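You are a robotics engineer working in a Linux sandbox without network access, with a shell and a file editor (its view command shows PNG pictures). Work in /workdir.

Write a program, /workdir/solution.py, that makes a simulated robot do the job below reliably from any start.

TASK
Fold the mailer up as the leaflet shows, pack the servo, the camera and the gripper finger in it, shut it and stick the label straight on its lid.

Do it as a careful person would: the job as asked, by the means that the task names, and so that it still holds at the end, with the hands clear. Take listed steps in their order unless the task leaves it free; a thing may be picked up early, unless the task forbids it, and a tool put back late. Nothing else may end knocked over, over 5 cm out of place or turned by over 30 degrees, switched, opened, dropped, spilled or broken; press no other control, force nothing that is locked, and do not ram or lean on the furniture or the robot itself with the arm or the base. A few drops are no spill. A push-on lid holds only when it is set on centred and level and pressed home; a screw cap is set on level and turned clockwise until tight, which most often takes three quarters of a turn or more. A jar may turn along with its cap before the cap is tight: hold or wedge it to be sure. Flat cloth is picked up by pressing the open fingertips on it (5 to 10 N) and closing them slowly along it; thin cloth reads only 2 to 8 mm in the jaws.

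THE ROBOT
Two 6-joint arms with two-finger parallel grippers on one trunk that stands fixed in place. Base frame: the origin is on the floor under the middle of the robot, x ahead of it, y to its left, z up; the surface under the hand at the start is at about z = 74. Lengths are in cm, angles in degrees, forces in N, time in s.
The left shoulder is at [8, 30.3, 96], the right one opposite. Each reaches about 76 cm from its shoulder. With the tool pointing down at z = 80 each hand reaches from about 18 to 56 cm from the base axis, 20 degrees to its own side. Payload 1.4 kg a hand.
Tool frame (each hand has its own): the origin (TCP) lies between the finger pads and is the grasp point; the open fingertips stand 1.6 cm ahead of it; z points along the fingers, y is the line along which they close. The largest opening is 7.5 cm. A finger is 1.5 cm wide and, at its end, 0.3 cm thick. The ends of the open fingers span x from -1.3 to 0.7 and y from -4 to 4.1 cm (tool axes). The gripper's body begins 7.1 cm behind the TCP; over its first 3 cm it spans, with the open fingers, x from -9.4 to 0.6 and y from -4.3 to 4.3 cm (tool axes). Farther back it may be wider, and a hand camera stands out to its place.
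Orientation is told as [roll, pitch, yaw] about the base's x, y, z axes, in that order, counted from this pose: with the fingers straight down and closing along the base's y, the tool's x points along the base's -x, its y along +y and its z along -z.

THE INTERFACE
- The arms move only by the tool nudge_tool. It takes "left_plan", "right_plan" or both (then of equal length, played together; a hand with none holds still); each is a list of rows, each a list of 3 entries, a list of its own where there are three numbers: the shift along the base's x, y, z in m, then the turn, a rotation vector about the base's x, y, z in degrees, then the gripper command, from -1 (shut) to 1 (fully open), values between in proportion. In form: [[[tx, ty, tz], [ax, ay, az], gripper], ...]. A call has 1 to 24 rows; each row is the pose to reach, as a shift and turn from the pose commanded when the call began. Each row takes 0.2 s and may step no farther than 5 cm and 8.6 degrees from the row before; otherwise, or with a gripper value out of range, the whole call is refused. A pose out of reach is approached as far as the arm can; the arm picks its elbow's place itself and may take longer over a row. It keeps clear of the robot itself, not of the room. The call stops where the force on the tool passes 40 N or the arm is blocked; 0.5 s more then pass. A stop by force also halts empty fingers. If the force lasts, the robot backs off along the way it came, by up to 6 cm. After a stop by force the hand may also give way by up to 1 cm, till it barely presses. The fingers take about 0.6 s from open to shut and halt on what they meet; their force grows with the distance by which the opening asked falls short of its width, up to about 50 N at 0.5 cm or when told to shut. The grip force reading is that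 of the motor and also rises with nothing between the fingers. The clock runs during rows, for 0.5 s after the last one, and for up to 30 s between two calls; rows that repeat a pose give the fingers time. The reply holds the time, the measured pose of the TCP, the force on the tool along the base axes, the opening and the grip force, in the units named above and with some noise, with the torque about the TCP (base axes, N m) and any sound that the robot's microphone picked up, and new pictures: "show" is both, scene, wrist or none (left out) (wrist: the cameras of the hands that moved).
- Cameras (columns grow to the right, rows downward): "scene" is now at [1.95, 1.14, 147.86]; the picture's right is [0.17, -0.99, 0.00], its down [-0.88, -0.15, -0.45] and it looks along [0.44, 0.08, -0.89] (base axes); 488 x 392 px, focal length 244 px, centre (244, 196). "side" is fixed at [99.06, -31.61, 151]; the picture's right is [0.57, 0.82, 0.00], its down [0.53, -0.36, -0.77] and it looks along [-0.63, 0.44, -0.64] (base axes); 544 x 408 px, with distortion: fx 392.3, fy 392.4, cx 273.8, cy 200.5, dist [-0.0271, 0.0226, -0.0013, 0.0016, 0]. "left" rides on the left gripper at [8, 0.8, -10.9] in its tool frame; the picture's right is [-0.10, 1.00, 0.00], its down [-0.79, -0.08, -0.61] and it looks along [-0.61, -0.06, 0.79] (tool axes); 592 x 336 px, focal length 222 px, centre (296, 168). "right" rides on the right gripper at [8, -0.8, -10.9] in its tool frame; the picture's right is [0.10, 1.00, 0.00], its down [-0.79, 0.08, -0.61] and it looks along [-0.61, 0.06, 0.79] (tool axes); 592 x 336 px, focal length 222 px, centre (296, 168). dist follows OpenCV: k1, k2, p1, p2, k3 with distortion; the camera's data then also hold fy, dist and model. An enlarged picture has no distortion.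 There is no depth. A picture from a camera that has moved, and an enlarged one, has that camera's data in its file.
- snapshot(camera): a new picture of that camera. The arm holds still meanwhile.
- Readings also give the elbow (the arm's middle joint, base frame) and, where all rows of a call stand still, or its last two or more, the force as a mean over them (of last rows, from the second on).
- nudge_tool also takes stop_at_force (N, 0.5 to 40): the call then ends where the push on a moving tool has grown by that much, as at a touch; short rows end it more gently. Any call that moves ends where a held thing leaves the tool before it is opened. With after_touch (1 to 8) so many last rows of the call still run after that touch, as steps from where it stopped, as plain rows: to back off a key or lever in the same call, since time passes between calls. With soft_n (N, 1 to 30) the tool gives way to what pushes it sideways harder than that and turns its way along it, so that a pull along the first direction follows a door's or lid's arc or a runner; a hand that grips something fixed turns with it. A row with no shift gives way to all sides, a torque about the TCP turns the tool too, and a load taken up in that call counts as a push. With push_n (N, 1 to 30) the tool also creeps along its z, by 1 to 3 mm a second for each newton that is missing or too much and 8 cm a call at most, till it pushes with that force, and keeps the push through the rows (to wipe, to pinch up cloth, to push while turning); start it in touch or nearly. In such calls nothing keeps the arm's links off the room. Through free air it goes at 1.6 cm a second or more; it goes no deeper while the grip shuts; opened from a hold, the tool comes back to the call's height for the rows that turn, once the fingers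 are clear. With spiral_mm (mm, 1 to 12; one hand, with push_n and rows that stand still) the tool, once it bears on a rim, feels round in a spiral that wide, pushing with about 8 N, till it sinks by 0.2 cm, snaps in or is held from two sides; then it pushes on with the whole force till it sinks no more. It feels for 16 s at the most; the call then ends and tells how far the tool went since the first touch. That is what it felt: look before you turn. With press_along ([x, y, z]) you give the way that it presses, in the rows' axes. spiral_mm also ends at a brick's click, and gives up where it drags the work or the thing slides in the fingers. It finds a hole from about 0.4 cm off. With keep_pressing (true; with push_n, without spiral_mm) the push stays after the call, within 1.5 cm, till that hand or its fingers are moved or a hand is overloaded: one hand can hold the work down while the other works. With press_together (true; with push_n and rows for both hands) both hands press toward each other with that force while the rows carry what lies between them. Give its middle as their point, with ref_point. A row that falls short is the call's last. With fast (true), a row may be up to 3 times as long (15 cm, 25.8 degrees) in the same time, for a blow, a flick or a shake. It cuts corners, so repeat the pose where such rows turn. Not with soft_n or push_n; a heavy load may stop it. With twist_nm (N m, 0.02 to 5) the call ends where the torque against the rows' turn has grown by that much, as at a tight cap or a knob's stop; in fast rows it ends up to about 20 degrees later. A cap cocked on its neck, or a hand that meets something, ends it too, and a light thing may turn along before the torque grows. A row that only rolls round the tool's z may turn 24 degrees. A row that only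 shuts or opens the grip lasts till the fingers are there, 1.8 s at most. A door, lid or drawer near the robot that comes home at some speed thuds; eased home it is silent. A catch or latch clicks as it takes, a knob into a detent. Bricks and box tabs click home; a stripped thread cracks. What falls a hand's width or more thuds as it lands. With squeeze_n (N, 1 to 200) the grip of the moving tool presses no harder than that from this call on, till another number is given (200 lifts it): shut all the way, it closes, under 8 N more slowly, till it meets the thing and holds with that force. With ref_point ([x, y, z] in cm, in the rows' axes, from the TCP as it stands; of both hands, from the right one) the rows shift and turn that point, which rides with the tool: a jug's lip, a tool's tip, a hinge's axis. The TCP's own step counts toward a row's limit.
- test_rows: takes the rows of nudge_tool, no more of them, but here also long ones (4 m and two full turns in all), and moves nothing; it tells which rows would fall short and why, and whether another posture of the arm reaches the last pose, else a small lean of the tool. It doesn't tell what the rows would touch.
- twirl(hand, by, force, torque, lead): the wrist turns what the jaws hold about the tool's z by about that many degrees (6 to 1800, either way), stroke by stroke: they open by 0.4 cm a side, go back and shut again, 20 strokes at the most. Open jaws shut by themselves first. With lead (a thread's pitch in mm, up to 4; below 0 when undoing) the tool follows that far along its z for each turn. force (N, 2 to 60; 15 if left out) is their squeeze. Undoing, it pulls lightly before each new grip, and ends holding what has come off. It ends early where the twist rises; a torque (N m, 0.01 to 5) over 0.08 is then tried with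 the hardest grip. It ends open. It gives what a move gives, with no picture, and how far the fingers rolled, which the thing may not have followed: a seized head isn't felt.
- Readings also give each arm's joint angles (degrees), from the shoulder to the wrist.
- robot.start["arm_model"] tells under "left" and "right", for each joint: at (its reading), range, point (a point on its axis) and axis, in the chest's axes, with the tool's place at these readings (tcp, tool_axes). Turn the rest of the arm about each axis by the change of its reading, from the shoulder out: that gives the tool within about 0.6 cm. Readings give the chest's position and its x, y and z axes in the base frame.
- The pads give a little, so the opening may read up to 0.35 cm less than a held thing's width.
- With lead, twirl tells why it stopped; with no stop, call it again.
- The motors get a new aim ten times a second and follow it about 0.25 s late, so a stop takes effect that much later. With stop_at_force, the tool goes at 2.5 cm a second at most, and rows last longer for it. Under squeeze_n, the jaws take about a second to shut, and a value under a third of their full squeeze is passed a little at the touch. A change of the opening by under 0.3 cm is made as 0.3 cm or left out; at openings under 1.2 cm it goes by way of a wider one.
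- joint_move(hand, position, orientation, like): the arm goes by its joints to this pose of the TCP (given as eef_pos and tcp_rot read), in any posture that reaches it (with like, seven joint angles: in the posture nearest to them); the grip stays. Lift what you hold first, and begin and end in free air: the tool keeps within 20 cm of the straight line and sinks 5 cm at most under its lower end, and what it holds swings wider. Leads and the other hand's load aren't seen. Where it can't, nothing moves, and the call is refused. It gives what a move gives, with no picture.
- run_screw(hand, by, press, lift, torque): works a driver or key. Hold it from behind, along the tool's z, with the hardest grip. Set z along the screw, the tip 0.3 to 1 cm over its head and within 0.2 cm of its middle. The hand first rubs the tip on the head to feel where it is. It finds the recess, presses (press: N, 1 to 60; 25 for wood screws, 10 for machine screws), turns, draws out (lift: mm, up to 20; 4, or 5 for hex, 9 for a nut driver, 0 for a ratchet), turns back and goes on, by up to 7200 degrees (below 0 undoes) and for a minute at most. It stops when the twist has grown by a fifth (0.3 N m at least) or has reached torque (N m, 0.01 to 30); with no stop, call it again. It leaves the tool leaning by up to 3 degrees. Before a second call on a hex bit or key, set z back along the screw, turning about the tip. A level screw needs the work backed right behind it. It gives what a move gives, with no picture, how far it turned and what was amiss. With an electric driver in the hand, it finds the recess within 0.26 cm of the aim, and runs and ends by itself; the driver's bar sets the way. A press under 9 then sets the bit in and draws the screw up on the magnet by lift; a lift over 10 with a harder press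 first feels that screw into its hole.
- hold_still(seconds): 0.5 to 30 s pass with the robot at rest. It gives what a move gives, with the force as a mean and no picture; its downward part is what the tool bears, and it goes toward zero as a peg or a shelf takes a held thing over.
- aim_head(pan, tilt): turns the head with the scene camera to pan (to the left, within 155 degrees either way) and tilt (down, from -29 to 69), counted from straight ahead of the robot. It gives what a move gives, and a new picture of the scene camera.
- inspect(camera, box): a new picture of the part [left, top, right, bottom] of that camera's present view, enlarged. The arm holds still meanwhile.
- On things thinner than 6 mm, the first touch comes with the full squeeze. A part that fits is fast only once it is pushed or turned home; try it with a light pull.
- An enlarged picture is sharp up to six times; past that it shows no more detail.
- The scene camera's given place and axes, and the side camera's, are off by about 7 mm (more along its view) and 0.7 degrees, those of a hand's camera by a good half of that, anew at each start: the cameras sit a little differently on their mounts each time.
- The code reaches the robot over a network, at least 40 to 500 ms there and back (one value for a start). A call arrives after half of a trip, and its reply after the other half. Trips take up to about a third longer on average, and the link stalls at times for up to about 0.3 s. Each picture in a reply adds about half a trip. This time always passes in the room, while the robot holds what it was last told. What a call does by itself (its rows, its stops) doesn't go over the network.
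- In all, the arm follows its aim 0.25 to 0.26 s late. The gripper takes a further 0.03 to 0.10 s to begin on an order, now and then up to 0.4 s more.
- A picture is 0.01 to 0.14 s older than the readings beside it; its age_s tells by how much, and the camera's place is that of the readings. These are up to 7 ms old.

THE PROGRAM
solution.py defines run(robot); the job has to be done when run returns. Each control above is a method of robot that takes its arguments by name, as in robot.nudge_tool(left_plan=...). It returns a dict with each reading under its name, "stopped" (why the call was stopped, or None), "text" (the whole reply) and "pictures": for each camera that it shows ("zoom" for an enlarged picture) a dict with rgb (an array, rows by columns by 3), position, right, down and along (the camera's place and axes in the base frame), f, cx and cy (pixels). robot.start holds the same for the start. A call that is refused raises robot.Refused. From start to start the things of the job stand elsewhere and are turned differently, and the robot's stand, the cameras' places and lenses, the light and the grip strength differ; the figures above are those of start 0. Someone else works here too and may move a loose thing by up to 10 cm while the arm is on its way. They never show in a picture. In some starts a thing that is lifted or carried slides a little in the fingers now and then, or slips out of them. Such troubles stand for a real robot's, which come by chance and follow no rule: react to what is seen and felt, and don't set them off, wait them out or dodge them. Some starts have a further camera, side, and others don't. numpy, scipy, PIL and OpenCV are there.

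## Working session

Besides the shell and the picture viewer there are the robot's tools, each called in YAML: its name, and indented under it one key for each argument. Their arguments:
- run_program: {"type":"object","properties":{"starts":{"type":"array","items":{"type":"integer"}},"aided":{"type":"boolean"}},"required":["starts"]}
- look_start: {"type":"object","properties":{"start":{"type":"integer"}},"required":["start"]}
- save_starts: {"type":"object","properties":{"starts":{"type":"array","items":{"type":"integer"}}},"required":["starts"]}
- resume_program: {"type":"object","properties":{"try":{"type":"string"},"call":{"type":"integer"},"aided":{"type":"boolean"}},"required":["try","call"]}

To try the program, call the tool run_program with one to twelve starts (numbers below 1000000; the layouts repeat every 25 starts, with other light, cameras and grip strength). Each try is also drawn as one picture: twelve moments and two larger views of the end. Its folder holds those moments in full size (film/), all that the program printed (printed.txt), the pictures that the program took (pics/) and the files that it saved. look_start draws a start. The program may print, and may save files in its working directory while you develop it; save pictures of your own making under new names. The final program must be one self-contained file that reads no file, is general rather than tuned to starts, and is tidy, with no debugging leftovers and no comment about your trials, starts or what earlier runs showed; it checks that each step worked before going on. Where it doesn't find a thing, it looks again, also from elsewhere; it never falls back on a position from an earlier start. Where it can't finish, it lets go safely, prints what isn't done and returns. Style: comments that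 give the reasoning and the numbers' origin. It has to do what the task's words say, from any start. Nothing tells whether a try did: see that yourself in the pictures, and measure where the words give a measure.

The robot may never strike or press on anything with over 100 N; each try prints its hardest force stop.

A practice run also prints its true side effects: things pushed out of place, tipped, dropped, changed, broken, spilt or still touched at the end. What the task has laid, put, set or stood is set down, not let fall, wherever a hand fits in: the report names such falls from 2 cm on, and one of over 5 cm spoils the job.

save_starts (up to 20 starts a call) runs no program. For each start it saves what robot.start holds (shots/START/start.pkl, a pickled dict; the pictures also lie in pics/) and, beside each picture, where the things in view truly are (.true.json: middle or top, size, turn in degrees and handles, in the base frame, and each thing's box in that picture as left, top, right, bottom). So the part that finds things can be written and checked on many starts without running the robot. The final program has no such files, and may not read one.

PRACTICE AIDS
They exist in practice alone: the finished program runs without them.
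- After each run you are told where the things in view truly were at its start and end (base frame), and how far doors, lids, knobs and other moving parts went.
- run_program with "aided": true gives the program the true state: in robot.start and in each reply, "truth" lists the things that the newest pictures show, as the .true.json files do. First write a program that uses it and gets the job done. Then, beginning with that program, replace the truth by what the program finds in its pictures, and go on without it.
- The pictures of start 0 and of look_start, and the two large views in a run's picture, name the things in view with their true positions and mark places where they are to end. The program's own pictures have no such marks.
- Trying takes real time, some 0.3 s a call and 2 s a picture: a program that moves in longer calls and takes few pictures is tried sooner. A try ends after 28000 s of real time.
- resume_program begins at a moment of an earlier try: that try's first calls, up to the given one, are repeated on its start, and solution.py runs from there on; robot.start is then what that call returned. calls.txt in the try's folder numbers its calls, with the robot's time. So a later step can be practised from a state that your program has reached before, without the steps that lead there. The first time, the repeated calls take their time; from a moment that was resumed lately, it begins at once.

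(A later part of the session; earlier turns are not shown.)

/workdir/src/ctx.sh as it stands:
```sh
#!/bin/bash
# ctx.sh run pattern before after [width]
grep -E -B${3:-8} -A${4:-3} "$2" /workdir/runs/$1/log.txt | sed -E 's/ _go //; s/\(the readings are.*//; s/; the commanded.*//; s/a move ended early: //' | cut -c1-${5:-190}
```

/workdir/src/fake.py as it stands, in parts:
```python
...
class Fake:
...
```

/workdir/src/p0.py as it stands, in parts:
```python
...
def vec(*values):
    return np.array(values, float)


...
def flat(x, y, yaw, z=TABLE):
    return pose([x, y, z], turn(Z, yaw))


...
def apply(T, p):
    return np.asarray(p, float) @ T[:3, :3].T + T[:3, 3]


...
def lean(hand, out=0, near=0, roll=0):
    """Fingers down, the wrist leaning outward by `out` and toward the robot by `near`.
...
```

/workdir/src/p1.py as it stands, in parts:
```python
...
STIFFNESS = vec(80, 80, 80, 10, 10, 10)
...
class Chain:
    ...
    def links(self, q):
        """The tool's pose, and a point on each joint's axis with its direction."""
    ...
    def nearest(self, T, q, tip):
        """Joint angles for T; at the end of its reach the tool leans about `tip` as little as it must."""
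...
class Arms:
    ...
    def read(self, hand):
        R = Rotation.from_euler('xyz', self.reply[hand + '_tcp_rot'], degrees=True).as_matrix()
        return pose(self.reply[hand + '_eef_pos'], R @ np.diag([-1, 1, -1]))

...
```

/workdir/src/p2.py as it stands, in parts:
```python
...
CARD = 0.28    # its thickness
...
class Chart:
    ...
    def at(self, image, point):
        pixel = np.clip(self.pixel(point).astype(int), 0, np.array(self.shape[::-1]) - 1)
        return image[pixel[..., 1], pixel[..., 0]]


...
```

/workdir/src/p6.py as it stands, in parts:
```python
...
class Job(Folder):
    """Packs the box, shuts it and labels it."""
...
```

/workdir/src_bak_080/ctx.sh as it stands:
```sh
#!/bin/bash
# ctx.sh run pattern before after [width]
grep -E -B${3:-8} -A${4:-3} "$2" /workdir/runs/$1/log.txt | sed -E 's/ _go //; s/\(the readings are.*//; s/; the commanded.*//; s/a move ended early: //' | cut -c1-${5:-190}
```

```bash
cd /workdir; for d in runs/082_*; do echo "## $d"; grep -E "FAILED|=== end" $d/log.txt | cut -c1-170; done; sed -i 's/^grep -E/grep -m${6:-99} -E/' src/ctx.sh; cat src/ctx.sh
```

```text
## runs/082_start127
FAILED Stopped('a move ended early: stopped in row 12 (left hand): the arm was blocked (hand on something outside); the commanded pose is now the measured one')
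FAILED Stopped('a move ended early: out of reach')
FAILED Stopped('a move ended early: stopped in row 12 (left hand): the arm was blocked (hand on something outside); the commanded pose is now the measured one')
## runs/082_start129
FAILED Stopped('a move ended early: stopped in row 3 (left hand): the force on the tool passed its limit at 40 N (the readings are from after the stop); the commanded pos
=== end call 405 t 727 17:16:50
## runs/082_start130
FAILED Stopped('a move ended early: out of reach')
FAILED Stopped('a move ended early: out of reach')
FAILED Stopped('a move ended early: out of reach')
## runs/082_start132
=== end call 382 t 675 17:14:41
## runs/082_start133
FAILED Failed('the left back ear stands at only 0 degrees')
FAILED Stopped('a move ended early: out of reach')
FAILED Stopped('a move ended early: out of reach')
FAILED Stopped('a move ended early: out of reach')
## runs/082_start135
FAILED Failed('the left back ear stands at only 1 degrees')
FAILED Failed('the right hand is held up')
FAILED Stopped('a move ended early: out of reach')
FAILED Stopped('a move ended early: out of reach')
FAILED Failed('a pose is out of reach')
## runs/082_start136
FAILED Failed('a pose is out of reach')
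FAILED Failed('a pose is out of reach')
FAILED Failed('a pose is out of reach')
## runs/082_start139
FAILED Stopped('a move ended early: out of reach')
FAILED Stopped('a move ended early: out of reach')
FAILED Failed('a pose is out of reach')
## runs/082_start141
FAILED Stopped('a move ended early: stopped in row 12 (left hand): the arm was blocked (hand on something outside); the commanded pose is now the measured one')
FAILED Stopped('a move ended early: out of reach')
FAILED Stopped('a move ended early: stopped in row 12 (left hand): the arm was blocked (hand on something outside); the commanded pose is now the measured one')
## runs/082_start146
FAILED Failed('the label is not in the hand')
FAILED Failed('the label is not to be seen')
FAILED Failed('the label is not to be seen')
## runs/082_start147
FAILED Failed('the right back ear stands at only 45 degrees')
FAILED Stopped('a move ended early: out of reach')
FAILED Stopped('a move ended early: out of reach')
FAILED Stopped('a move ended early: out of reach')
## runs/082_start149
FAILED Failed("the left wall's tabs did not click home")
FAILED Failed('the left hand is held up')
FAILED Failed('the left hand is held up')
#!/bin/bash
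# ctx.sh run pattern before after [width]
grep -m${6:-99} -E -B${3:-8} -A${4:-3} "$2" /workdir/runs/$1/log.txt | sed -E 's/ _go //; s/\(the readings are.*//; s/; the commanded.*//; s/a move ended early: //' | cut -c1-${5:-190}
```

```bash
cd /workdir; src/ctx.sh 082_start127 "FAILED" 22 8 200 1; echo; src/ctx.sh 082_start141 "FAILED" 14 3 200 1
```

```text
69   l[-22.9,0.1,2.4] e[0.3,0.1,0] F[-11,0,1] g2.09 r[23.2,0,2.5] e[0,0,0] F[11,0,2] g2.09  Li=10 Lt=9 Rt=9 Ri=9 
70   l[-22.8,-0.2,2.8] e[0.3,-0.2,0.4] F[-11,-1,2] g2.08 r[23.1,0.6,2.7] e[-0.1,0.6,0.3] F[12,3,2] g2.09  MAI(46.6,-1.8,0.1,-89) 
71   l[-20.5,-0.2,5.7] e[0.7,-0.2,0.5] F[-8,0,9] g2.05 r[20.5,0.4,5.8] e[-0.7,0.4,0.6] F[7,2,8] g2.05  Li=47 Ri=50 
72   l[-25.2,-0.1,4.1] e[0.2,-0.1,0.1] F[0,2,0] g2.00 r[25.2,-0.1,3.9] e[-0.2,-0.1,-0.1] F[0,-2,1] g2.00  Li=21 Lt=-0 Rt=0 Ri=22 
73 LOOK [ 46.2  -1.8 -89.6] err [-0.3 -0.3 -0.6] n 248  {'Li': 20, 'Ri': 22}
74   l[-25.4,0,1.7] e[0,0,0.2] F[0,1,1] g2.00 r[2.3,-0.1,1.2] e[-0.2,-0.1,-0.3] F[0,0,1] g00  Li=16 
75   r[2.5,-0.2,0.3] e[0,-0.2,0] F[0,1,10] g00  
76   l[-17.3,-0.1,4.8] e[0.1,-0.1,0.3] F[-3,-2,2] g2.02 r[2.4,-0.2,0.3] e[-0.1,-0.2,0] F[3,0,9] g00  Li=74 Lt=12 Lo=3 
77   l[-25.1,-0.7,4.5] e[-0.1,-0.7,-0.5] F[0,1,-1] g2.00 r[2.4,-0.1,0.3] e[-0.1,-0.1,0] F[2,0,12] g00  Li=36 Lt=1 
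78   l[-25.1,0,10.1] e[-0.1,0,0.1] F[0,0,0] g2.00 r[2.3,-0.1,9.9] e[-0.2,-0.1,-0.1] F[0,-1,0] g00  
79   l[-2.7,-0.1,1.2] e[-0.2,-0.1,-0.3] F[0,0,1] g00 r[25.5,0,1.4] e[0.1,0,-0.1] F[1,-2,0] g2.00  MAI(46.5,-1.2,0.2,-90) Ri=13 
80   l[-2.8,-0.4,0.2] e[-0.3,-0.4,-0.1] F[-2,-1,10] g00  Lo=0 Rt=-2 
81   l[-2.7,-0.4,0.2] e[-0.2,-0.4,0] F[-4,-2,11] g00 r[17.4,0.2,5.2] e[0,0.2,0.7] F[2,-2,2] g2.02  Ro=6 Rt=12 Ri=67 
82   l[-2.8,-0.4,0.2] e[-0.3,-0.4,-0.1] F[-2,-1,12] g00 r[25.2,-0.3,4.8] e[0.2,-0.3,-0.3] F[-1,-1,0] g2.00  Ro=1 Rt=1 Ri=32 
83   l[-2.2,-0.3,9.9] e[0.3,-0.3,-0.1] F[-1,-1,-1] g00 r[25.0,-0.3,9.8] e[0,-0.3,-0.2] F[0,0,0] g2.00  
84 LOOK [ 46.3  -1.6 -89.8] err [-0.3 -0.3  0.2] n 230  {'Li': 37, 'Ri': 34}
=== 4,0 raising the front wall call 84 t 182 16:52:48
85   l[-2.4,2.9,10.1] e[0.1,-0.1,0.1] F[-1,-2,-1] g00 r[2.0,-13.0,12.2] e[-0.2,0,0.2] F[1,-1,-1] g2.00  
86 LOOK [ 46.3  -1.6 -89.8] err [-0.3 -0.3  0.2] n 146  {'F': 0}
87   l[-2.4,2.9,1.6] e[0.1,-0.1,0.1] F[1,0,1] g00 r[1.9,-14.2,1.1] e[-0.3,0,-0.1] F[0,0,1] g2.00  
88   l[-2.8,2.6,-0.1] e[-0.3,-0.4,-0.4] F[1,1,20] g00 r[2.1,-14.4,0] e[-0.1,-0.2,0] F[-1,0,6] g2.00  
91   l[-2.0,2.5,0.7] e[0,0,0] F[0,0,0] g00 r[2.1,-11.7,0.3] e[0,0,0] F[-1,0,0] g2.00  stopped in row 12 (left hand): the arm was blocked (hand on something outside)
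FAILED Stopped('stopped in row 12 (left hand): the arm was blocked (hand on something outside)
92   l[-1.7,2.6,1.0] e[0.4,0.1,0.3] F[0,1,3] g1.20  
93   r[2.1,-11.8,0.2] e[0,-0.1,0] F[1,-1,2] g3.20  
94   l[-4.6,2.5,4.8] e[0.1,-0.1,-0.1] F[0,2,-1] g1.20  
95   l[-4.6,2.4,10.8] e[0.1,-0.2,-0.2] F[1,-2,-1] g1.20  
96   r[2.2,-12.3,5.3] e[0,0.1,0.1] F[0,0,-1] g3.20  
97   r[2.0,-12.4,11.3] e[-0.1,0,0] F[0,0,0] g3.20  
98   l[-39.7,-21.2,26.1] e[0,-0.1,0.1] F[0,0,0] g00 r[36.4,-21.4,25.8] e[0,-0.1,-0.2] F[-1,-1,-2] g00  
=== 4,0 raising the front wall call 98 t 208 16:53:33

72   l[-25.0,-0.2,4.8] e[0,-0.2,-0.2] F[1,2,-2] g1.99 r[2.6,-0.4,0.3] e[0.1,-0.4,0] F[1,-3,10] g00  Li=40 Lt=1 
73   l[-24.9,0,9.9] e[0.1,0,-0.1] F[0,0,-1] g1.99 r[2.4,-0.1,10] e[-0.1,-0.1,0] F[-1,2,-1] g00  
74   l[-2.5,-0.1,1.5] e[0,-0.1,0] F[0,0,1] g00 r[25.6,0,1.4] e[0.2,0,-0.1] F[0,1,1] g1.99  MAI(45.8,-1.1,0.2,-91) 
75   l[-2.8,-0.4,0.2] e[-0.3,-0.4,-0.1] F[0,-1,11] g00  
76   l[-2.6,-0.5,0.3] e[-0.1,-0.5,0] F[-4,-2,10] g00 r[16.8,0.1,5.0] e[-0.6,0.1,0.5] F[2,-1,1] g1.99  Ri=104 Rt=11 Ro=5 
77   l[-2.6,-0.5,0.3] e[-0.1,-0.5,0] F[-1,1,11] g00 r[25.0,-0.1,4.9] e[0,-0.1,-0.1] F[0,1,-1] g1.99  Ri=52 Rt=1 Ro=1 
78   l[-2.5,-0.2,9.8] e[0,-0.2,-0.2] F[-2,-2,0] g00 r[25.1,0,9.9] e[0.1,0,-0.1] F[0,1,-1] g1.99  
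79 LOOK [ 45.4  -1.1 -90.7] err [-0.4 -0.   0.3] n 226  {'Li': 41, 'Ri': 54}
=== 4,0 raising the front wall call 79 t 160 16:51:03
80   l[-2.5,2.9,10.1] e[0,-0.1,0.1] F[-1,-3,0] g00 r[2.1,-13.0,12.0] e[-0.1,0,0] F[1,-1,0] g1.99  
81 LOOK [ 45.4  -1.1 -90.7] err [-0.4 -0.   0.3] n 150  {'F': 0}
82   l[-2.4,3.1,1.7] e[0.1,0.1,0.2] F[0,0,1] g00 r[2.1,-14.3,1.1] e[-0.1,-0.1,-0.1] F[0,0,1] g1.99  
83   l[-2.7,2.5,-0.1] e[-0.2,-0.5,-0.4] F[0,1,22] g00 r[2.3,-14.4,0.2] e[0.1,-0.2,0.2] F[1,-1,5] g1.99  
86   l[-2.1,2.5,0.7] e[0,0,0] F[0,0,1] g00 r[2.3,-11.6,0.6] e[0,0,0] F[0,0,1] g1.99  stopped in row 12 (left hand): the arm was blocked (hand on something outside)
FAILED Stopped('stopped in row 12 (left hand): the arm was blocked (hand on something outside)
87   l[-1.7,2.6,1.0] e[0.3,0.1,0.3] F[1,1,2] g1.18  
88   r[2.3,-11.8,0.5] e[0,-0.1,-0.1] F[2,-1,1] g3.19  
89   l[-4.6,2.3,4.9] e[0.1,-0.3,-0.2] F[1,1,-1] g1.20  
```

```bash
cd /workdir; cat src/off.py; cat > /tmp/a.py <<'E'
import sys; sys.path.insert(0,'/workdir/src'); sys.path.insert(0,'/workdir/dev')
import fake
exec(''.join(open(f'/workdir/src/p{i}.py').read() for i in range(7)))
R=fake.Fake(2); J=Job(R)
for x in (38.5,42,46.3):
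  for out,near in((30,0),(30,10),(20,10),(15,20),(30,20)):
    J.M=flat(x,-1.6,-90); a=J.at([-2.5,3,CARD],lean('left',out,near),0,[0,-11.2,-20]); c=J.arms.chain['left']
    q=c.nearest(a.T,vec(-30,40,80,60,60,-30),a.tip); now,p,ax=c.links(q)
    tq=np.cross(ax,apply(now,a.tip)-p)@a.push/100
    print(x,out,near,'q',q,'lag',np.degrees(tq/STIFFNESS))
print(c.range)
E
python3 /tmp/a.py; grep -n -B2 -A2 "blocked" runs/082_start127/calls.txt | cut -c1-300 | head; sed -n 88,92p runs/082_start127/calls.txt | cut -c1-400
```

```text
"""offline access to a run's pictures"""
import pickle,json,sys
from PIL import Image
exec(''.join(open(f'/workdir/src/p{i}.py').read() for i in range(7)))
np.set_printoptions(legacy='1.25',suppress=True,precision=1,linewidth=250)
def state(run,key):
    n,blob=pickle.load(open(f'/workdir/runs/{run}/states.pkl','rb'))[key]
    job=Job.__new__(Job); d=pickle.loads(blob); arms=Arms.__new__(Arms); arms.__dict__=d.pop('arms'); job.__dict__=d; job.arms=arms
    def rebuild(cls,dd): o=cls.__new__(cls); o.__dict__=dd; return o
    arms.model={h:rebuild(Chain,c) for h,c in arms.model.items()}; arms.chain={h:rebuild(Chain,c) for h,c in arms.chain.items()}; arms.aim={h:rebuild(Aim,c) for h,c in arms.aim.items()}
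    job.overview=job.overview and rebuild(View,job.overview); return job
def pic(job,run,name,like=None):
    p=json.load(open(f'/workdir/runs/{run}/pics/{name}.json')); p['rgb']=np.array(Image.open(f'/workdir/runs/{run}/pics/{name}.png').convert('RGB'))
    cam=name.split('_')[1]; cam='scene' if cam=='zoom' else cam
    v=View(p); v.rgb=p['rgb']; v.T=v.given@job.mount[cam]
    if cam in HANDS:
        s=SIDE[cam]; C=pose([8,-0.8*s,-10.9],np.c_[unit([0.1*s,1,0]),unit([-0.79,0.08*s,-0.61]),unit([-0.61,0.06*s,0.79])])
        m=job.arms.model[cam]; q=m.solve(v.given@inv(C),m.at if like is None else np.array(like,float),100)[0]
        v.T=job.arms.chain[cam].forward(q)@inv(m.forward(q))@v.T
    return v
def draw(v,M,folds,zoom=2):
    c=v.colours(); im=v.rgb.copy(); im[c['card']]=im[c['card']]//2+[120,0,0]; im[c['table']]=im[c['table']]//2+[0,100,0]
    im=cv2.resize(im,None,fx=zoom,fy=zoom)
    for T,o in zip(folded(M,folds),OUTLINES): cv2.polylines(im,[np.round(v.project(apply(T,raised(o,0)))*zoom).astype(np.int32)],True,(255,255,0))
    return im[:,:,::-1]
38.5 30 0 q [26.6 51.5 89.3 24.7 63.4 30. ] lag [ 2.3  7.7  5.9 15.5  5.4 -2.5]
38.5 30 10 q [ 28.3  45.3 101.5   9.8  68.3  30.1] lag [ 2.3  7.7  6.3 19.8  2.4 -2.2]
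38.5 20 10 q [31.8 46.1 95.4 19.5 78.2 32. ] lag [ 2.3  7.7  6.2 18.6 -0.4 -1.5]
38.5 15 20 q [ 35.9  41.6 103.6  10.   89.1  33.5] lag [ 2.3  7.7  6.5 21.4 -4.6 -1. ]
38.5 30 20 q [ 30.3  40.8 112.1  -4.9  73.6  29.6] lag [ 2.3  7.7  6.6 23.5 -0.5 -1.9]
42 30 0 q [24.7 57.8 76.5 32.1 63.  28. ] lag [ 2.3  8.1  5.9 15.2  5.8 -2.5]
42 30 10 q [26.2 50.6 90.7 16.1 67.5 28.1] lag [ 2.3  8.1  6.4 19.6  2.9 -2.2]
42 20 10 q [29.5 51.7 84.3 25.4 77.5 29.8] lag [ 2.3  8.1  6.3 18.6  0.1 -1.5]
42 15 20 q [33.3 46.5 94.2 14.6 88.  31.1] lag [ 2.3  8.1  6.6 21.6 -4.  -1. ]
42 30 20 q [ 27.9  45.4 102.6   0.6  72.3  27.5] lag [ 2.3  8.1  6.8 23.4  0.1 -1.9]
46.3 30 0 q [22.7 67.8 56.1 43.5 62.5 25.8] lag [ 2.3  8.7  5.9 14.9  6.2 -2.5]
46.3 30 10 q [24.  58.3 75.  24.9 66.7 25.8] lag [ 2.3  8.7  6.5 19.3  3.4 -2.2]
46.3 20 10 q [27.1 60.  67.8 34.2 76.7 27.4] lag [ 2.3  8.7  6.4 18.6  0.6 -1.5]
46.3 15 20 q [30.5 53.4 80.6 21.4 86.8 28.5] lag [ 2.3  8.7  6.7 21.8 -3.4 -1. ]
46.3 30 20 q [25.4 51.9 89.4  8.1 71.1 25.2] lag [ 2.3  8.7  6.9 23.3  0.7 -1.9]
[[-148.  173.]
 [ -88.  118.]
 [   2.  175.]
 [ -88.   88.]
 [   2.  178.]
 [-118.  118.]]
88 191.8 s nudge_tool
89 195.7 s nudge_tool
90 196.6 s joint_move
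91 197.6 s joint_move
92 198.9 s nudge_tool
```

```bash
cd /workdir; sed -n '/=== 4,0 raising the front wall call 98/,/FAILED/p' runs/082_start127/log.txt | cut -c1-260; echo; src/ctx.sh 082_start130 "FAILED" 12 3 260 1; echo;  src/ctx.sh 082_start139 "FAILED" 16 10 230 1
```

```text
=== 4,0 raising the front wall call 98 t 208 16:53:33
99   l[-2.5,3.2,10.1] e[0,0.2,0.1] F[-2,-4,0] g00 r[2.3,-12.9,12.0] e[0.1,0.1,0] F[1,-3,0] g2.00  
100 LOOK [ 46.3  -1.6 -89.7] err [-0.4 -0.3 -0.7] n 141  {'F': 1}
101   l[-2.5,3.1,1.7] e[0,0.1,0.2] F[0,-1,1] g00 r[2.0,-14.3,1.2] e[-0.2,-0.1,0] F[1,0,0] g2.00  
102   l[-2.9,2.7,-0.1] e[-0.4,-0.3,-0.4] F[0,-1,20] g00 r[2.4,-14.5,0] e[0.2,-0.3,0] F[1,-1,4] g2.00  
103   l[-2.7,2.0,-0.2] e[-0.2,-1.0,-0.5] F[0,10,19] g00 r[2.3,-12.2,0.1] e[0.1,0.6,0.1] F[0,-13,1] g2.11  
106   l[-2.6,2.6,0.6] e[0,0,0] F[0,-2,1] g00 r[2.3,-11.7,0.2] e[0,0,0] F[0,-2,2] g2.02  right hand out of reach, approached as far as the arm can: row 1 (row 1: the arm would meet the other arm; sho
FAILED Stopped('a move ended early: out of reach')

35 LOOK [ 37.6   9.6 -97.6] err [-0.1  0.2  0.4] n 224 moved 
=== 2,1 laying the blank straight call 35 t 65 16:47:41
36   l[-21.0,-0.2,12.3] e[0,-0.2,0] F[0,-1,1] g00 r[21.1,-0.1,12.2] e[0.1,-0.1,-0.1] F[1,-1,-1] g00  
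37 LOOK [ 37.6   9.6 -97.6] err [-0.1  0.2  0.4] n 258  
38   l[-21.1,-0.1,1.5] e[-0.1,-0.1,-0.1] F[-1,2,0] g00 r[21.0,0.1,1.7] e[0,0.1,0.1] F[0,1,0] g00  
39   l[-21.1,0,0.3] e[-0.1,0,0] F[1,1,7] g00 r[21.1,-0.1,0.2] e[0.1,-0.1,0] F[0,0,7] g00  
40   l[-21.0,0,3.4] e[0,0,0.1] F[0,0,-1] g00 r[21.0,-0.1,3.4] e[0,-0.1,0.1] F[-1,2,-1] g00  
41   l[-12.2,0.8,1.7] e[0.3,-0.2,0.1] F[0,-1,1] g00 r[12.7,0.7,1.3] e[0.2,-0.3,-0.3] F[1,-1,1] g00  
42   l[-12.3,0.9,0.3] e[0.2,-0.1,0] F[0,1,8] g00 r[12.5,1.0,0.4] e[0,0,0.1] F[1,0,8] g00  
43   l[-12.2,0.9,3.3] e[0.3,-0.1,0] F[-1,0,0] g00 r[12.4,1.1,3.3] e[-0.1,0.1,0] F[-2,2,0] g00  
44   l[-11.8,-9.2,1.7] e[0.2,-0.2,0.1] F[-1,0,0] g00 r[11.6,-9.0,1.5] e[-0.4,0,-0.1] F[0,-1,1] g00  
47   l[-11.9,-9.2,0.4] e[0,0,0] F[0,1,2] g00 r[11.9,-9.1,0.5] e[0,0,0] F[0,0,2] g00  right hand out of reach, approached as far as the arm can: row 5 (row 5: the arm would meet the robot's body; 
FAILED Stopped('out of reach')
48   l[-11.4,-9.2,0.5] e[0.5,0,0.1] F[0,2,4] g1.18  
49   r[11.4,-9.1,0.5] e[-0.5,0,0.1] F[-1,1,3] g1.18  
50   l[-12.3,-9.3,5.4] e[0.3,-0.1,0] F[0,-1,0] g1.20  

299   l[0.8,8.0,4.9] e[-0.2,1.2,0.4] F[0,4,2] g00  
300   l[0.7,7.1,4.7] e[-0.3,0.3,0.2] F[-1,4,2] g00 r[8.6,-4.8,17.8] e[0.3,-0.1,0] F[3,-3,4] g0.22  MAI(43.8,1.3,0.2,-88) SER(42.1,5.7,1.2,-178) CAM(43.6,0.6,1.2,1) GRI(44.2,-3.9,1.2,1) lid=41 flap=18 
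301   l[0.6,7.2,4.6] e[-0.4,0.4,0.1] F[-1,5,1] g00 r[8.6,-5.5,15.6] e[0.3,0,-0.1] F[4,-3,4] g0.22  lid=44 flap=45 
302   l[0.6,7.2,4.7] e[-0.4,0.4,0.2] F[-4,2,1] g00 r[8.4,-5.2,14.0] e[0.1,-0.2,-0.2] F[2,-1,3] g0.22  flap=69 
303   l[0.7,7.3,4.7] e[-0.3,0.5,0.2] F[-2,5,2] g00 r[8.0,-4.0,13.1] e[-0.3,-0.1,0.3] F[2,-2,1] g0.22  MAI(43.9,1.5,0.7,-87,t3) SER(42.1,5.8,1.5,-176,t3) CAM(43.7,0.8,1.8,2,t3) GRI(44.5,-3.7,2.0,2,t3) flap=99 
304   l[1.0,7.2,4.5] e[0,0.4,0] F[-3,2,0] g00 r[8.2,-5.0,14.6] e[-0.1,-0.2,0] F[3,-2,3] g0.22  GRI(44.3,-3.6,1.6,2,t2) flap=71 
305   l[1.1,7.3,4.4] e[0.1,0.5,-0.1] F[0,3,0] g00 r[8.3,-5.0,16.2] e[0,-0.2,-0.2] F[1,-1,-1] g0.22  MAI(43.7,1.8,0.3,-86,t1) SER(41.8,6.1,1.3,-176,t1) CAM(43.5,1.0,1.3,3,t1) lid=42 flap=48 
306   l[1.1,7.0,4.4] e[0.1,-0.1,-0.1] F[0,1,0] g00 r[8.3,-4.6,16.9] e[0,0,0.1] F[0,0,-1] g2.48  MAI(43.2,1.7,0.1,-87) SER(41.4,6.1,1.2,-176) CAM(43.1,1.0,1.2,3) GRI(43.9,-3.5,1.2,3) lid=34 
307   r[16.4,-4.6,16.7] e[0.1,0,-0.1] F[0,1,-1] g2.48  
=== 16,0 shutting the lid call 307 t 569 17:10:11
309   r[21.1,-4.1,19.1] e[0.1,-0.1,0.1] F[-1,2,0] g7.49  
310 LOOK [ 43.    1.8 -86.4] err [-0.2  0.1  0.6] n 175 moved 
   LID 36 48 False
312   l[1.0,7.0,4.4] e[0,0.1,-0.1] F[1,2,0] g00 r[2.0,-2.5,22.8] e[0,0,0.1] F[3,-2,-1] g7.49  
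313   r[1.4,-1.8,19.0] e[0.2,-0.2,0] F[1,1,0] g7.49  
316   l[1.1,6.9,4.4] e[0,0,0] F[0,1,0] g00 r[1.4,-1.8,18.9] e[0,0,0] F[0,0,1] g7.49  right hand out of reach, approached as far as the arm can: row 1 (row 1: the arm would meet the other arm; sho
FAILED Stopped('out of reach')
317   l[1.0,7.1,4.5] e[-0.1,0.2,0.1] F[1,1,0] g1.19  MAI(42.4,1.8,0.1,-85) SER(40.7,6.1,1.2,-175) CAM(42.4,1.0,1.2,4) GRI(43.3,-3.4,1.2,4) 
318   r[1.4,-1.8,18.8] e[0,0,-0.1] F[0,0,1] g7.49  
319   l[-2.6,7.5,7.3] e[-0.2,-0.1,-0.5] F[1,2,-1] g1.19  
320   l[-2.6,7.6,13.6] e[-0.2,0,-0.3] F[0,0,-2] g1.19  
321   l[-37.2,-15.8,25.8] e[0,-0.2,-0.2] F[0,0,-1] g00 r[38.6,-20.6,26.1] e[0,-0.1,0.1] F[-1,-1,-1] g00  
=== 16,0 shutting the lid call 321 t 591 17:10:57
322   r[20.9,-4.0,18.9] e[-0.1,0,-0.1] F[1,0,1] g7.49  
323 LOOK [ 42.5   1.9 -85.1] err [ 0.1  0.1 -0.1] n 111  
   LID 36 42 False
325   l[1.9,7.8,7.4] e[0.9,1.0,2.9] F[-3,-2,6] g00 r[2.1,-2.3,23.0] e[0.1,0.1,-0.2] F[2,-2,0] g7.49  MAI(45.0,-7.5,0.1,-108) SER(45.0,-2.5,1.2,163) CAM(44.8,-7.8,1.2,-18) GRI(43.9,-12.5,1.2,-19) lid=30 
```

```bash
cd /workdir; for s in 133 147 135; do echo "#### $s"; src/ctx.sh 082_start$s "FAILED Stopped\('a move ended early: out" 7 0 250 1; done; grep -ho "(row [0-9]*: [^)]*" runs/08[12]_*/log.txt | sed 's/row [0-9]*: //' | sort | uniq -c; ls runs/082_start139 | head -20
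```

```text
#### 133
193   l[-8.7,1.3,3.8] e[0.8,-0.6,0.5] F[1,-2,22] g0.21  Lo=3 Lbe=96 
=== 8,1 folding the right side call 193 t 428 17:01:35
194   r[24.2,-1.6,10] e[-0.1,-0.1,-0.1] F[0,0,1] g5.00  MAI(36.4,-3.7,0.9,-102,t6) 
195 LOOK [  37.1   -4.  -101.7] err [ 0.7 -0.3  0.3] n 102 moved {'Ro': -3}
196   r[24.2,-1.0,10.1] e[-0.1,0.2,0.1] F[-1,2,0] g5.00  Lfe=106 
197 LOOK [  36.9   -4.  -102.6] err [ 0.7 -0.2  0.4] n 96  {'Ro': -3}
199   r[23.1,-1.0,6.6] e[0,0,0] F[0,1,0] g5.00  MAI(36.1,-3.8,1.0,-104,t5) Lbe=98 right hand out of reach, approached as far as the arm can: row 3 (row 3: the arm would meet the robot's body; 
FAILED Stopped('out of reach')
#### 147
192   l[-9.3,1.5,3.2] e[0.2,-0.3,-0.2] F[-1,-1,12] g0.20  
=== 8,1 folding the right side call 192 t 380 16:59:49
193   r[24.4,-1.4,10] e[0,0.1,0] F[-1,1,0] g5.00  
194 LOOK [  37.    18.5 -103.4] err [-0.4  0.1  0.6] n 150 moved {'Ro': -2}
195   r[24.3,-1.4,10.1] e[0,0,0.1] F[0,1,-1] g5.00  F=71 
196 LOOK [  37.    18.5 -103.4] err [-0.4  0.1  0.6] n 155  {'Ro': -2}
198   r[23.1,-1.5,6.6] e[0,0,0] F[1,0,1] g5.00  right hand out of reach, approached as far as the arm can: row 3 (row 3: the arm would meet the robot's body; 
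FAILED Stopped('out of reach')
#### 135
361   r[16.4,-4.6,16.8] e[0.1,0.1,0.1] F[-1,1,-2] g2.52  
=== 16,0 shutting the lid call 361 t 635 17:13:09
363   r[21.1,-4.0,19.1] e[0.1,0,0.1] F[0,1,-1] g7.45  
364 LOOK [ 44.3   1.9 -82.2] err [-0.2  0.  -0.2] n 138 moved 
   LID 36 46 False
366   l[1.1,7.1,4.4] e[0.1,0.3,-0.1] F[1,3,0] g00 r[2.1,-2.6,23.0] e[0,-0.1,0.1] F[2,-3,-1] g7.45  MAI(44.2,2.0,0.1,-81) SER(42.7,6.9,1.2,9) CAM(43.7,1.3,1.2,-174) 
368   r[1.4,-1.9,20.4] e[0,0,0] F[1,-1,-1] g7.45  right hand out of reach, approached as far as the arm can: row 2 (row 2: the arm would meet the other arm; sho
FAILED Stopped('out of reach')
      1 (the arm would meet the other arm; sh
      1 (the arm would meet the other arm; sh stopped in row 12 (left hand
      4 (the arm would meet the other arm; sho
      2 (the arm would meet the other arm; shor
     14 (the arm would meet the robot's body; 
      3 (the arm would meet the robot's body; s
calls.txt
film
film.png
log.txt
pics
printed.txt
solution.py
states.pkl
```

```bash
cd /workdir; cat dev/hand.py; for s in 133 147 135; do echo "#### $s"; src/ctx.sh 082_start$s "FAILED Failed\('the .* back ear" 17 0 210 1; done
```

```text
from base import *
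import pickle
from scipy.spatial import cKDTree
ST=pickle.load(open('/workdir/shots/9/start.pkl','rb'))
CH={h:Chain(ST['arm_model'][h],np.array(ST['chest position'])) for h in HANDS}
def boxpts(lo,hi,s=0.7):
    g=np.stack(np.meshgrid(*[np.linspace(a,b,max(2,int((b-a)/s)+1)) for a,b in zip(lo,hi)],indexing='ij'),-1).reshape(-1,3)
    return g[((np.abs(g-lo)<1e-6)|(np.abs(g-hi)<1e-6)).any(1)]
def cyl(a,b,r,s=1.0):
    a=np.array(a,float);b=np.array(b,float);d=unit(b-a);x=unit(np.cross(d,[0.3,0.5,0.8]));y=np.cross(d,x)
    t=np.linspace(0,2*np.pi,int(6.3*r/s),endpoint=False)
    ring=np.outer(np.cos(t),x)+np.outer(np.sin(t),y)
    return np.vstack([a+l*d+r*ring for l in np.linspace(0,np.linalg.norm(b-a),int(np.linalg.norm(b-a)/s)+2)]+[e+k*r*ring for e in (a,b) for k in (0,.35,.7)])
def finger(sg,gap):
    P=[]
    for z in np.arange(1.6,-7.1,-0.4):
        x0=np.interp(-z,[-1.6,-1.2,3.4,4.5,7.1],[-0.4,-1.0,-5,-9.4,-9.4]); th=np.interp(-z,[-1.6,7.1],[0.3,1.8])
        for x in np.linspace(x0,0.65,max(3,int((0.65-x0)/0.5))): P+=[(x,sg*gap/2,z),(x,sg*(gap/2+th),z)]
    return np.array(P)
def parts(h,gap=0):
    s=1 if h=='left' else -1
    return dict(fa=finger(1,gap),fb=finger(-1,gap),body=boxpts(vec(-9.4,-4.3,-10.1),vec(0.6,4.3,-7.1)),motor=cyl([-4.4,0,-10],[-4.4,0,-19],3.2),
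                cam=boxpts(vec(6.3,s*0.8-2.1,-14.5),vec(10.3,s*0.8+2.1,-10.5)),stalk=cyl([0,0,-11],[7,0,-13],1))
def arm(h,q,gap=0):
    T,p,a=CH[h].forward(q); o={k:apply(T,v) for k,v in parts(h,gap).items()}
    o['fore']=cyl(p[2],p[3],3.8,1.5); o['upper']=cyl(p[1],p[2],4,1.5); o['w4']=cyl(p[3]-3.5*a[3],p[3]+3.5*a[3],3.3); o['w5']=cyl(p[4]-3*a[4],p[4]+6*a[4],3.5)
    return o
def dist(A,B):
    best=(99,)
    for kb,b in B.items():
        t=cKDTree(b)
        for ka,a in A.items():
            d=t.query(a)[0].min()
            if d<best[0]: best=(round(d,1),ka,kb)
    return best
#### 133
144   l[-15.8,-3.7,12.2] e[-0.4,0,0.1] F[1,-1,-1] g00 r[6.2,-7.2,5.2] e[0.2,0,-0.2] F[1,0,1] g0.21  
145   r[6.2,-7.2,5.2] e[0.2,0,-0.2] F[1,0,1] g2.52  
146   r[8.6,-8.5,11.8] e[0,-0.1,0.1] F[0,0,-1] g2.52  
=== 7,0 folding the back ears call 146 t 325 16:58:03
147   l[-18.2,-2.0,13.9] e[-0.2,0,-0.1] F[-1,-2,-1] g1.99 r[17.9,-2.1,13.8] e[-0.1,-0.1,-0.2] F[0,-1,0] g2.03  
148   l[-17.2,8.9,11.0] e[-0.2,-0.1,-0.1] F[-1,-3,0] g1.99 r[16.9,8.9,11.0] e[-0.1,-0.1,0] F[0,-4,0] g2.03  
149 LOOK [ 38.9  -4.1 -92.8] err [ 0.6 -0.   0.2] n 280  {'Lbe': 0, 'Rbe': 0}
150   l[-17.0,8.8,1.4] e[-0.4,-0.2,0.1] F[0,0,0] g1.99 r[16.7,9.0,1.2] e[0.1,0,0] F[0,1,1] g2.03  
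151   l[-17.1,8.4,0.2] e[-0.5,-0.6,0] F[-1,-3,5] g1.99 r[16.7,8.9,0.1] e[0.1,-0.1,0.1] F[0,0,4] g2.03  
152   l[-14.6,8.9,0.2] e[0.5,-0.1,0.1] F[-7,-1,3] g2.06 r[15.2,9.0,0.1] e[0.1,0,0.1] F[9,-4,3] g2.06  
153   l[-11.4,9.2,4.4] e[2.4,0.2,0.5] F[0,0,-1] g1.99 r[11.7,9.1,3.9] e[-2.1,0.1,0.2] F[0,1,-1] g2.03  MAI(38.4,-3.6,0.2,-92) 
154   l[-17.1,8.9,2.9] e[-0.1,-0.1,-0.2] F[1,2,-1] g1.99 r[17.0,8.9,2.8] e[0,-0.1,-0.2] F[-1,1,-1] g2.03  
155   l[-16.4,8.8,0.3] e[-0.1,-0.2,-0.1] F[0,0,0] g00 r[16.3,9.0,0.1] e[0,0,-0.2] F[0,0,2] g00  
156   l[-10.8,9.1,3.8] e[1.0,0.1,0.1] F[-1,0,0] g00 r[10.9,9.1,3.7] e[-0.9,0.1,0.1] F[1,0,-1] g00  MAI(38.2,-3.2,0.2,-93) 
157   l[-5.7,8.4,0.6] e[-0.4,-0.6,-0.8] F[-1,-2,1] g00 r[5.6,8.8,0.5] e[0.3,-0.2,-0.7] F[0,0,1] g00  
158   l[-20.2,9.2,12.0] e[-0.2,0.2,-0.2] F[1,1,0] g00 r[20,9.0,11.8] e[0,0,-0.2] F[-1,2,0] g00  
159 LOOK [ 38.8  -3.3 -93. ] err [ 0.6 -0.1 -0. ] n 271 moved {'Lbe': 0, 'Rbe': 0}
FAILED Failed('the left back ear stands at only 0 degrees')
#### 147
143   l[-15.2,-3.6,12.1] e[0.1,0.1,0] F[0,-1,-1] g00 r[5.8,-7.0,5.4] e[-0.2,0.2,0.1] F[1,0,1] g0.25  
144   r[5.9,-7.0,5.4] e[-0.1,0.2,0.1] F[0,1,-1] g2.55  F=75 
145   r[8.6,-8.4,11.6] e[0,0,-0.1] F[-1,0,-1] g2.55  
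=== 7,0 folding the back ears call 145 t 288 16:56:22
146   l[-18.1,-1.9,14.0] e[-0.1,0.1,0] F[1,-2,0] g2.00 r[18.1,-1.8,14.0] e[0.1,0.2,0] F[-1,1,0] g2.05  
147   l[-16.9,8.9,11.0] e[0.1,-0.1,0] F[0,-1,-1] g2.00 r[17.0,9.1,11.1] e[0,0.1,0] F[1,-3,-1] g2.05  
148 LOOK [ 38.4   9.7 -91.3] err [-0.4  0.   0.7] n 273  {'Lbe': 0, 'Rbe': 0}
149   l[-16.8,8.9,1.1] e[-0.2,-0.1,-0.1] F[0,0,1] g2.00 r[16.6,9.1,1.3] e[0,0.1,0] F[0,0,0] g2.05  
150   l[-16.8,8.7,0.1] e[-0.2,-0.3,0.1] F[0,0,5] g2.00 r[16.7,8.7,0.2] e[0.1,-0.3,0.1] F[0,0,6] g2.05  
151   l[-15.0,8.8,0.1] e[0.1,-0.2,0.1] F[-8,-3,4] g2.08 r[14.5,9.0,0.4] e[-0.6,0,0.3] F[8,-3,2] g2.10  
152   l[-12.1,9.0,4.0] e[1.7,0,0.3] F[0,-1,-1] g2.00 r[11.8,9.1,4.3] e[-1.9,0.1,0.5] F[1,0,0] g2.05  Rbe=12 Lbe=13 
153   l[-17.1,8.8,3.0] e[-0.1,-0.2,0] F[1,-2,0] g2.00 r[16.9,8.8,2.8] e[-0.1,-0.2,-0.3] F[-2,4,0] g2.05  
154   l[-16.3,8.9,0.5] e[0,-0.1,0.1] F[0,-1,0] g00 r[16.2,9.0,0.3] e[-0.1,0,-0.1] F[1,-2,2] g00  
155   l[-12.2,9.0,4.3] e[-0.4,0,0.7] F[-2,-2,2] g00 r[12.9,9.1,4.0] e[1.1,0.1,0.3] F[6,0,4] g00  Rbe=54 Lbe=64 
156   l[-5.4,8.5,0.5] e[-0.1,-0.5,-0.8] F[0,-1,1] g00 r[6.0,8.5,0.4] e[0.7,-0.5,-0.9] F[2,-1,0] g00  MAI(39.0,14.7,0.1,-96) Rbe=79 Lbe=71 
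157   l[-20.1,9.1,12.2] e[-0.1,0.1,0.2] F[1,-3,0] g00 r[19.8,9.0,12.0] e[-0.2,0,-0.1] F[-1,2,0] g00  MAI(38.7,15.9,0.2,-98) Rbe=44 
158 LOOK [ 38.3  16.  -97.8] err [-0.4  0.1  0.2] n 282 moved {'Lbe': 71, 'Rbe': 45}
FAILED Failed('the right back ear stands at only 45 degrees')
#### 135
118   l[-15.7,-3.8,12.2] e[-0.3,-0.1,0.1] F[1,-1,-1] g00 r[6.1,-7.0,5.3] e[0.1,0.2,-0.1] F[1,0,0] g0.22  
119   r[6.0,-7.1,5.3] e[0,0.1,0] F[0,0,0] g2.52  F=75 
120   r[8.7,-8.6,11.6] e[0,-0.2,-0.1] F[-1,2,0] g2.52  
=== 7,0 folding the back ears call 120 t 239 16:55:03
121   l[-18.1,-2.0,13.9] e[-0.1,0,-0.1] F[-1,1,-1] g2.00 r[18.1,-2.0,13.9] e[0.1,0,-0.1] F[0,-2,0] g2.02  
122   l[-17.1,8.9,11.0] e[-0.1,-0.1,0] F[-1,-4,0] g2.00 r[16.9,8.9,11.1] e[-0.1,-0.1,0] F[1,-3,0] g2.02  
123 LOOK [ 38.8   7.2 -90.3] err [-0.2 -0.1 -0.3] n 280  {'Lbe': 0, 'Rbe': 0}
124   l[-16.7,8.9,1.1] e[-0.1,-0.1,-0.1] F[-1,-1,2] g2.00 r[16.7,8.9,1.2] e[0.1,-0.1,-0.1] F[0,-1,1] g2.02  
125   l[-16.7,8.9,0.1] e[-0.1,-0.1,0.1] F[-1,1,6] g2.00 r[16.8,8.7,0.2] e[0.2,-0.3,0.1] F[2,-3,6] g2.02  
126   l[-15.2,9.1,0.1] e[-0.1,0.1,0.1] F[-8,0,4] g2.05 r[14.3,8.9,0.3] e[-0.8,-0.1,0.2] F[8,-4,4] g2.07  MAI(39.1,7.7,0.2,-90) 
127   l[-11.9,9.1,4.0] e[1.9,0.1,0.2] F[0,2,-1] g2.00 r[11.3,9.3,4.5] e[-2.5,0.3,0.6] F[1,-2,1] g2.02  MAI(39.0,6.8,0.2,-91) 
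128   l[-17.2,8.9,2.9] e[-0.2,-0.1,-0.1] F[0,1,-1] g2.00 r[17.0,8.9,2.7] e[0,-0.1,-0.4] F[0,2,-1] g2.02  
129   l[-16.4,8.8,0.4] e[-0.1,-0.2,0.1] F[-1,0,1] g00 r[16.1,9.1,0.4] e[-0.2,0.1,-0.1] F[-1,1,0] g00  
130   l[-11.0,9.0,3.5] e[0.8,0,-0.1] F[0,-1,0] g00 r[10.6,9.2,4.1] e[-1.2,0.2,0.3] F[2,-3,0] g00  MAI(39.1,7.2,0.2,-91) 
131   l[-5.4,8.8,0.5] e[-0.1,-0.2,-0.7] F[-1,-2,1] g00 r[5.6,8.5,0.7] e[0.3,-0.5,-0.7] F[0,0,2] g00  
132   l[-20.1,9.1,12.1] e[-0.1,0.1,0.1] F[0,0,0] g00 r[20.1,9.0,12.1] e[0.1,0,0] F[-1,2,0] g00  
133 LOOK [ 38.9   7.2 -91. ] err [-0.2 -0.   0. ] n 277  {'Lbe': 1, 'Rbe': 0}
FAILED Failed('the left back ear stands at only 1 degrees')
```

```bash
cd /workdir; for d in runs/082_start1{29,32,39,46,49} runs/081_start1{01,03,04,06,10,12,14,20,21}; do echo "## $d"; awk '/=== .* folding the back ears/{f=1;n=0} f&&/LOOK/&&n==0{n=1;print;next} n>=1&&n<=4{if(n>1)print;n++} n>4{exit}' $d/log.txt | sed 's/ _go //' | cut -c1-170; done
```

```text
## runs/082_start129
142 LOOK [ 39.1  -4.1 -91.5] err [-0.5  0.3  0.5] n 282  {'Lbe': 0, 'Rbe': 0}
144   l[-16.8,8.5,0.2] e[-0.2,-0.5,0.1] F[0,-2,6] g2.00 r[16.8,8.7,0.1] e[0.2,-0.3,0.1] F[1,-2,4] g2.02  
145   l[-14.7,8.7,0.3] e[0.4,-0.3,0.2] F[-9,-2,2] g2.05 r[15.1,8.9,0.2] e[0,-0.1,0.2] F[8,-2,2] g2.11  
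146   l[-13.4,9.2,4.3] e[0.4,0.2,0.5] F[-3,1,1] g2.02 r[13.8,9.3,4.0] e[0.1,0.3,0.2] F[3,0,1] g2.05  Lbe=44 Rbe=41 
## runs/082_start132
123 LOOK [ 38.7  -1.1 -90.6] err [-0.4  0.1  0.4] n 282  {'Lbe': 0, 'Rbe': 0}
125   l[-16.8,8.5,0.1] e[-0.2,-0.5,0] F[0,0,7] g2.01 r[16.7,8.9,0.1] e[0.1,-0.1,0.1] F[-1,0,5] g2.01  
126   l[-14.9,8.7,0.2] e[0.2,-0.3,0.1] F[-7,-2,2] g2.07 r[14.7,9.0,0.2] e[-0.4,0,0.2] F[7,-2,3] g2.07  
127   l[-13.5,9.3,4.1] e[0.3,0.3,0.3] F[-2,0,1] g2.04 r[13.6,9.4,3.9] e[-0.1,0.4,0.2] F[4,0,0] g2.04  Lbe=42 Rbe=40 
## runs/082_start139
123 LOOK [ 38.8   1.5 -89.5] err [-0.2  0.1  0.5] n 282  {'Lbe': 0, 'Rbe': 0}
125   l[-16.7,8.8,0] e[-0.1,-0.2,0] F[0,-1,5] g1.98 r[16.8,8.8,0.1] e[0.2,-0.2,0.1] F[1,1,4] g2.05  
126   l[-14.7,9.0,0.2] e[0.4,0,0.2] F[-6,1,3] g2.05 r[14.7,9.0,0.2] e[-0.4,0,0.2] F[7,-2,1] g2.09  
127   l[-12.0,9.0,4.0] e[1.8,0,0.2] F[0,0,-1] g2.02 r[11.9,9.4,4.2] e[-1.9,0.4,0.4] F[0,-1,-1] g2.05  MAI(39.3,1.7,0.2,-90) Lbe=10 Rbe=10 
## runs/082_start146
186 LOOK [ 39.3  -1.2 -90.6] err [-0.3  0.3 -0.6] n 283  {'Lbe': 0, 'Rbe': 0}
188   l[-16.6,8.6,0.1] e[0,-0.4,0] F[-2,0,6] g2.00 r[16.7,8.7,0.1] e[0.1,-0.3,0.1] F[0,1,5] g2.04  
189   l[-14.6,8.7,0.2] e[0.5,-0.3,0.1] F[-7,0,2] g2.04 r[15.0,8.7,0.1] e[-0.1,-0.3,0.1] F[9,-3,2] g2.08  
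190   l[-11.9,9.0,4.2] e[1.9,0,0.4] F[0,-1,0] g2.00 r[11.9,9.0,4.0] e[-1.9,0,0.2] F[1,1,-1] g2.04  MAI(39.9,-1.2,0.2,-91) Rbe=11 Lbe=12 
## runs/082_start149
110 LOOK [ 38.4  -2.3 -92.2] err [ 0.  -0.2 -0.2] n 281  {'Lbe': 0, 'Rbe': 0}
112   l[-16.8,8.4,0.1] e[-0.2,-0.6,0] F[0,-2,5] g2.01 r[16.7,8.6,0.1] e[0.1,-0.4,0.1] F[0,0,5] g2.02  
113   l[-14.8,8.6,0.2] e[0.3,-0.4,0.1] F[-9,-3,2] g2.06 r[14.9,8.8,0.2] e[-0.2,-0.2,0.1] F[8,-1,3] g2.07  
114   l[-13.6,9.2,4.0] e[0.2,0.2,0.2] F[-4,0,1] g2.02 r[13.4,9.2,4.3] e[-0.4,0.2,0.5] F[4,-3,1] g2.04  MAI(38.9,-2.2,0.1,-92) Lbe=41 Rbe=46 
## runs/081_start101
92 LOOK [ 38.7   2.5 -90.6] err [-0.6 -0.   0.4] n 260  {'Lbe': 0, 'Rbe': 0}
94 l[-16.7,8.8,0.1] e[-0.1,-0.2,0.1] F[-1,-3,5] g2.00 r[16.5,8.6,0.1] e[-0.1,-0.4,0.1] F[1,0,4] g2.00  
95 l[-14.5,8.9,0.2] e[0.6,-0.1,0.2] F[-9,0,2] g2.06 r[15.0,8.8,0.2] e[-0.1,-0.2,0.2] F[9,-1,4] g2.06  MAI(39.3,2.2,0.2,-91) 
96 l[-13.5,9.2,4.1] e[0.3,0.2,0.4] F[-2,0,0] g2.02 r[13.5,9.3,4.2] e[-0.3,0.3,0.5] F[3,0,1] g2.02  Rbe=43 Lbe=42 
## runs/081_start103
89 LOOK [ 38.4   3.6 -89.7] err [-0.5  0.1  0.3] n 229  {'Lbe': 0, 'Rbe': 1}
91 l[-16.5,8.8,0.1] e[0.1,-0.2,0.1] F[1,-1,5] g1.99 r[16.7,8.6,0.1] e[0.1,-0.4,0.1] F[0,1,4] g1.99  
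92 l[-14.7,8.9,0.1] e[0.4,-0.1,0.1] F[-7,0,3] g2.06 r[14.9,8.8,0.1] e[-0.2,-0.2,0.1] F[9,-4,4] g2.06  
93 l[-13.4,9.2,4.2] e[0.4,0.2,0.5] F[-2,3,1] g2.02 r[13.5,9.2,4.2] e[-0.3,0.2,0.4] F[3,1,0] g2.02  Lbe=43 Rbe=43 
## runs/081_start104
108 LOOK [ 39.   -5.2 -90.4] err [-0.3  0.2 -0.4] n 231  {'Lbe': 0, 'Rbe': 0}
110 l[-16.6,8.9,0.1] e[0,-0.1,0.1] F[0,3,7] g2.01 r[16.6,8.9,0.1] e[0,-0.1,0.1] F[0,-2,4] g2.01  
111 l[-14.5,9.0,0.2] e[0.6,0,0.2] F[-9,-3,4] g2.05 r[15.1,9.1,0.1] e[0,0.1,0.1] F[7,1,3] g2.05  
112 l[-11.8,8.9,4.3] e[2.0,-0.1,0.6] F[0,-1,0] g2.01 r[11.9,9.1,4.3] e[-1.9,0.1,0.6] F[0,2,-2] g2.01  Lbe=11 Rbe=12 
## runs/081_start106
119 LOOK [ 38.9  -1.  -91.2] err [ 0.   0.1 -0.2] n 255  {'Lbe': 0, 'Rbe': 0}
121 l[-16.6,8.9,0] e[0,-0.1,0] F[0,-1,6] g2.00 r[16.7,8.7,0.1] e[0.1,-0.3,0.1] F[0,1,6] g2.00  
122 l[-15.0,8.9,0.1] e[0.1,-0.1,0.1] F[-7,1,3] g2.05 r[14.6,9.0,0.2] e[-0.5,0,0.2] F[8,-2,2] g2.05  
123 l[-13.5,9.3,4.1] e[0.3,0.3,0.4] F[-2,0,0] g2.02 r[13.5,9.3,4.0] e[-0.3,0.3,0.3] F[3,0,0] g2.03  Rbe=40 Lbe=44 
## runs/081_start110
86 LOOK [ 38.7   9.9 -90.8] err [-0.3 -0.1  0.2] n 227  {'Lbe': 0, 'Rbe': 0}
88 l[-16.5,8.9,0.1] e[0.1,-0.1,0.1] F[0,0,6] g1.99 r[16.8,8.7,0.1] e[0.2,-0.3,0.1] F[0,-1,5] g1.99  
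89 l[-14.7,8.9,0.2] e[0.4,-0.1,0.2] F[-8,-2,4] g2.06 r[14.8,8.8,0.2] e[-0.3,-0.2,0.2] F[8,-5,3] g2.06  
90 l[-11.8,8.9,3.9] e[1.9,-0.1,0.2] F[0,1,-1] g1.99 r[11.6,9.1,4.3] e[-2.1,0.1,0.5] F[0,0,0] g1.99  MAI(39.2,9.5,0.2,-91) Lbe=9 Rbe=11 
## runs/081_start112
97 LOOK [ 38.7  -2.3 -89.7] err [-0.7 -0.2 -0.7] n 259  {'Lbe': 0, 'Rbe': 0}
99 l[-16.7,8.6,0.1] e[-0.1,-0.4,0.1] F[0,0,6] g2.00 r[16.6,8.9,0.1] e[0,-0.1,0.1] F[1,0,4] g2.00  
100 l[-14.8,9.0,0.2] e[0.3,0,0.2] F[-8,0,3] g2.06 r[14.6,9.0,0.2] e[-0.5,0,0.2] F[8,-3,4] g2.06  MAI(39.4,-1.8,0.2,-89) 
101 l[-11.8,9.2,4.3] e[2.0,0.2,0.5] F[1,1,-1] g2.00 r[11.9,9.1,3.9] e[-1.9,0.1,0.2] F[1,0,-1] g2.00  Lbe=8 Rbe=9 
## runs/081_start114
## runs/081_start120
60 LOOK [ 40.4   2.7 -91. ] err [-0.6 -0.3  0. ] n 258  {'Lbe': 0, 'Rbe': 0}
62 l[-16.7,8.9,0.1] e[-0.1,-0.1,0.1] F[-1,-1,5] g2.00 r[16.6,8.8,0.1] e[0,-0.2,0.1] F[0,2,6] g2.00  
63 l[-14.4,9.0,0.2] e[0.7,0,0.2] F[-6,-2,2] g2.05 r[14.9,9.1,0.2] e[-0.2,0.1,0.2] F[6,3,4] g2.06  
64 l[-11.9,9.0,4.1] e[1.9,0,0.4] F[-1,-2,0] g2.00 r[11.7,9.3,4.4] e[-2.1,0.3,0.7] F[-1,2,0] g2.00  Rbe=10 Lbe=10 
## runs/081_start121
104 LOOK [ 38.5  -0.5 -90.7] err [-0.4  0.2  0.3] n 259  {'Lbe': 0, 'Rbe': 0}
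106 l[-16.6,8.7,0] e[0,-0.3,0] F[0,0,5] g2.00 r[16.7,8.7,0.1] e[0.1,-0.3,0.1] F[1,-1,6] g2.00  
107 l[-15.0,8.8,0.1] e[0.1,-0.2,0.1] F[-8,-3,1] g2.05 r[14.6,9.0,0.2] e[-0.5,0,0.2] F[8,-1,3] g2.05  
108 l[-11.9,8.9,4.1] e[1.8,-0.1,0.4] F[0,-1,0] g2.00 r[11.9,9.1,4.3] e[-1.9,0.1,0.5] F[1,0,0] g2.00  Rbe=11 Lbe=13 
```

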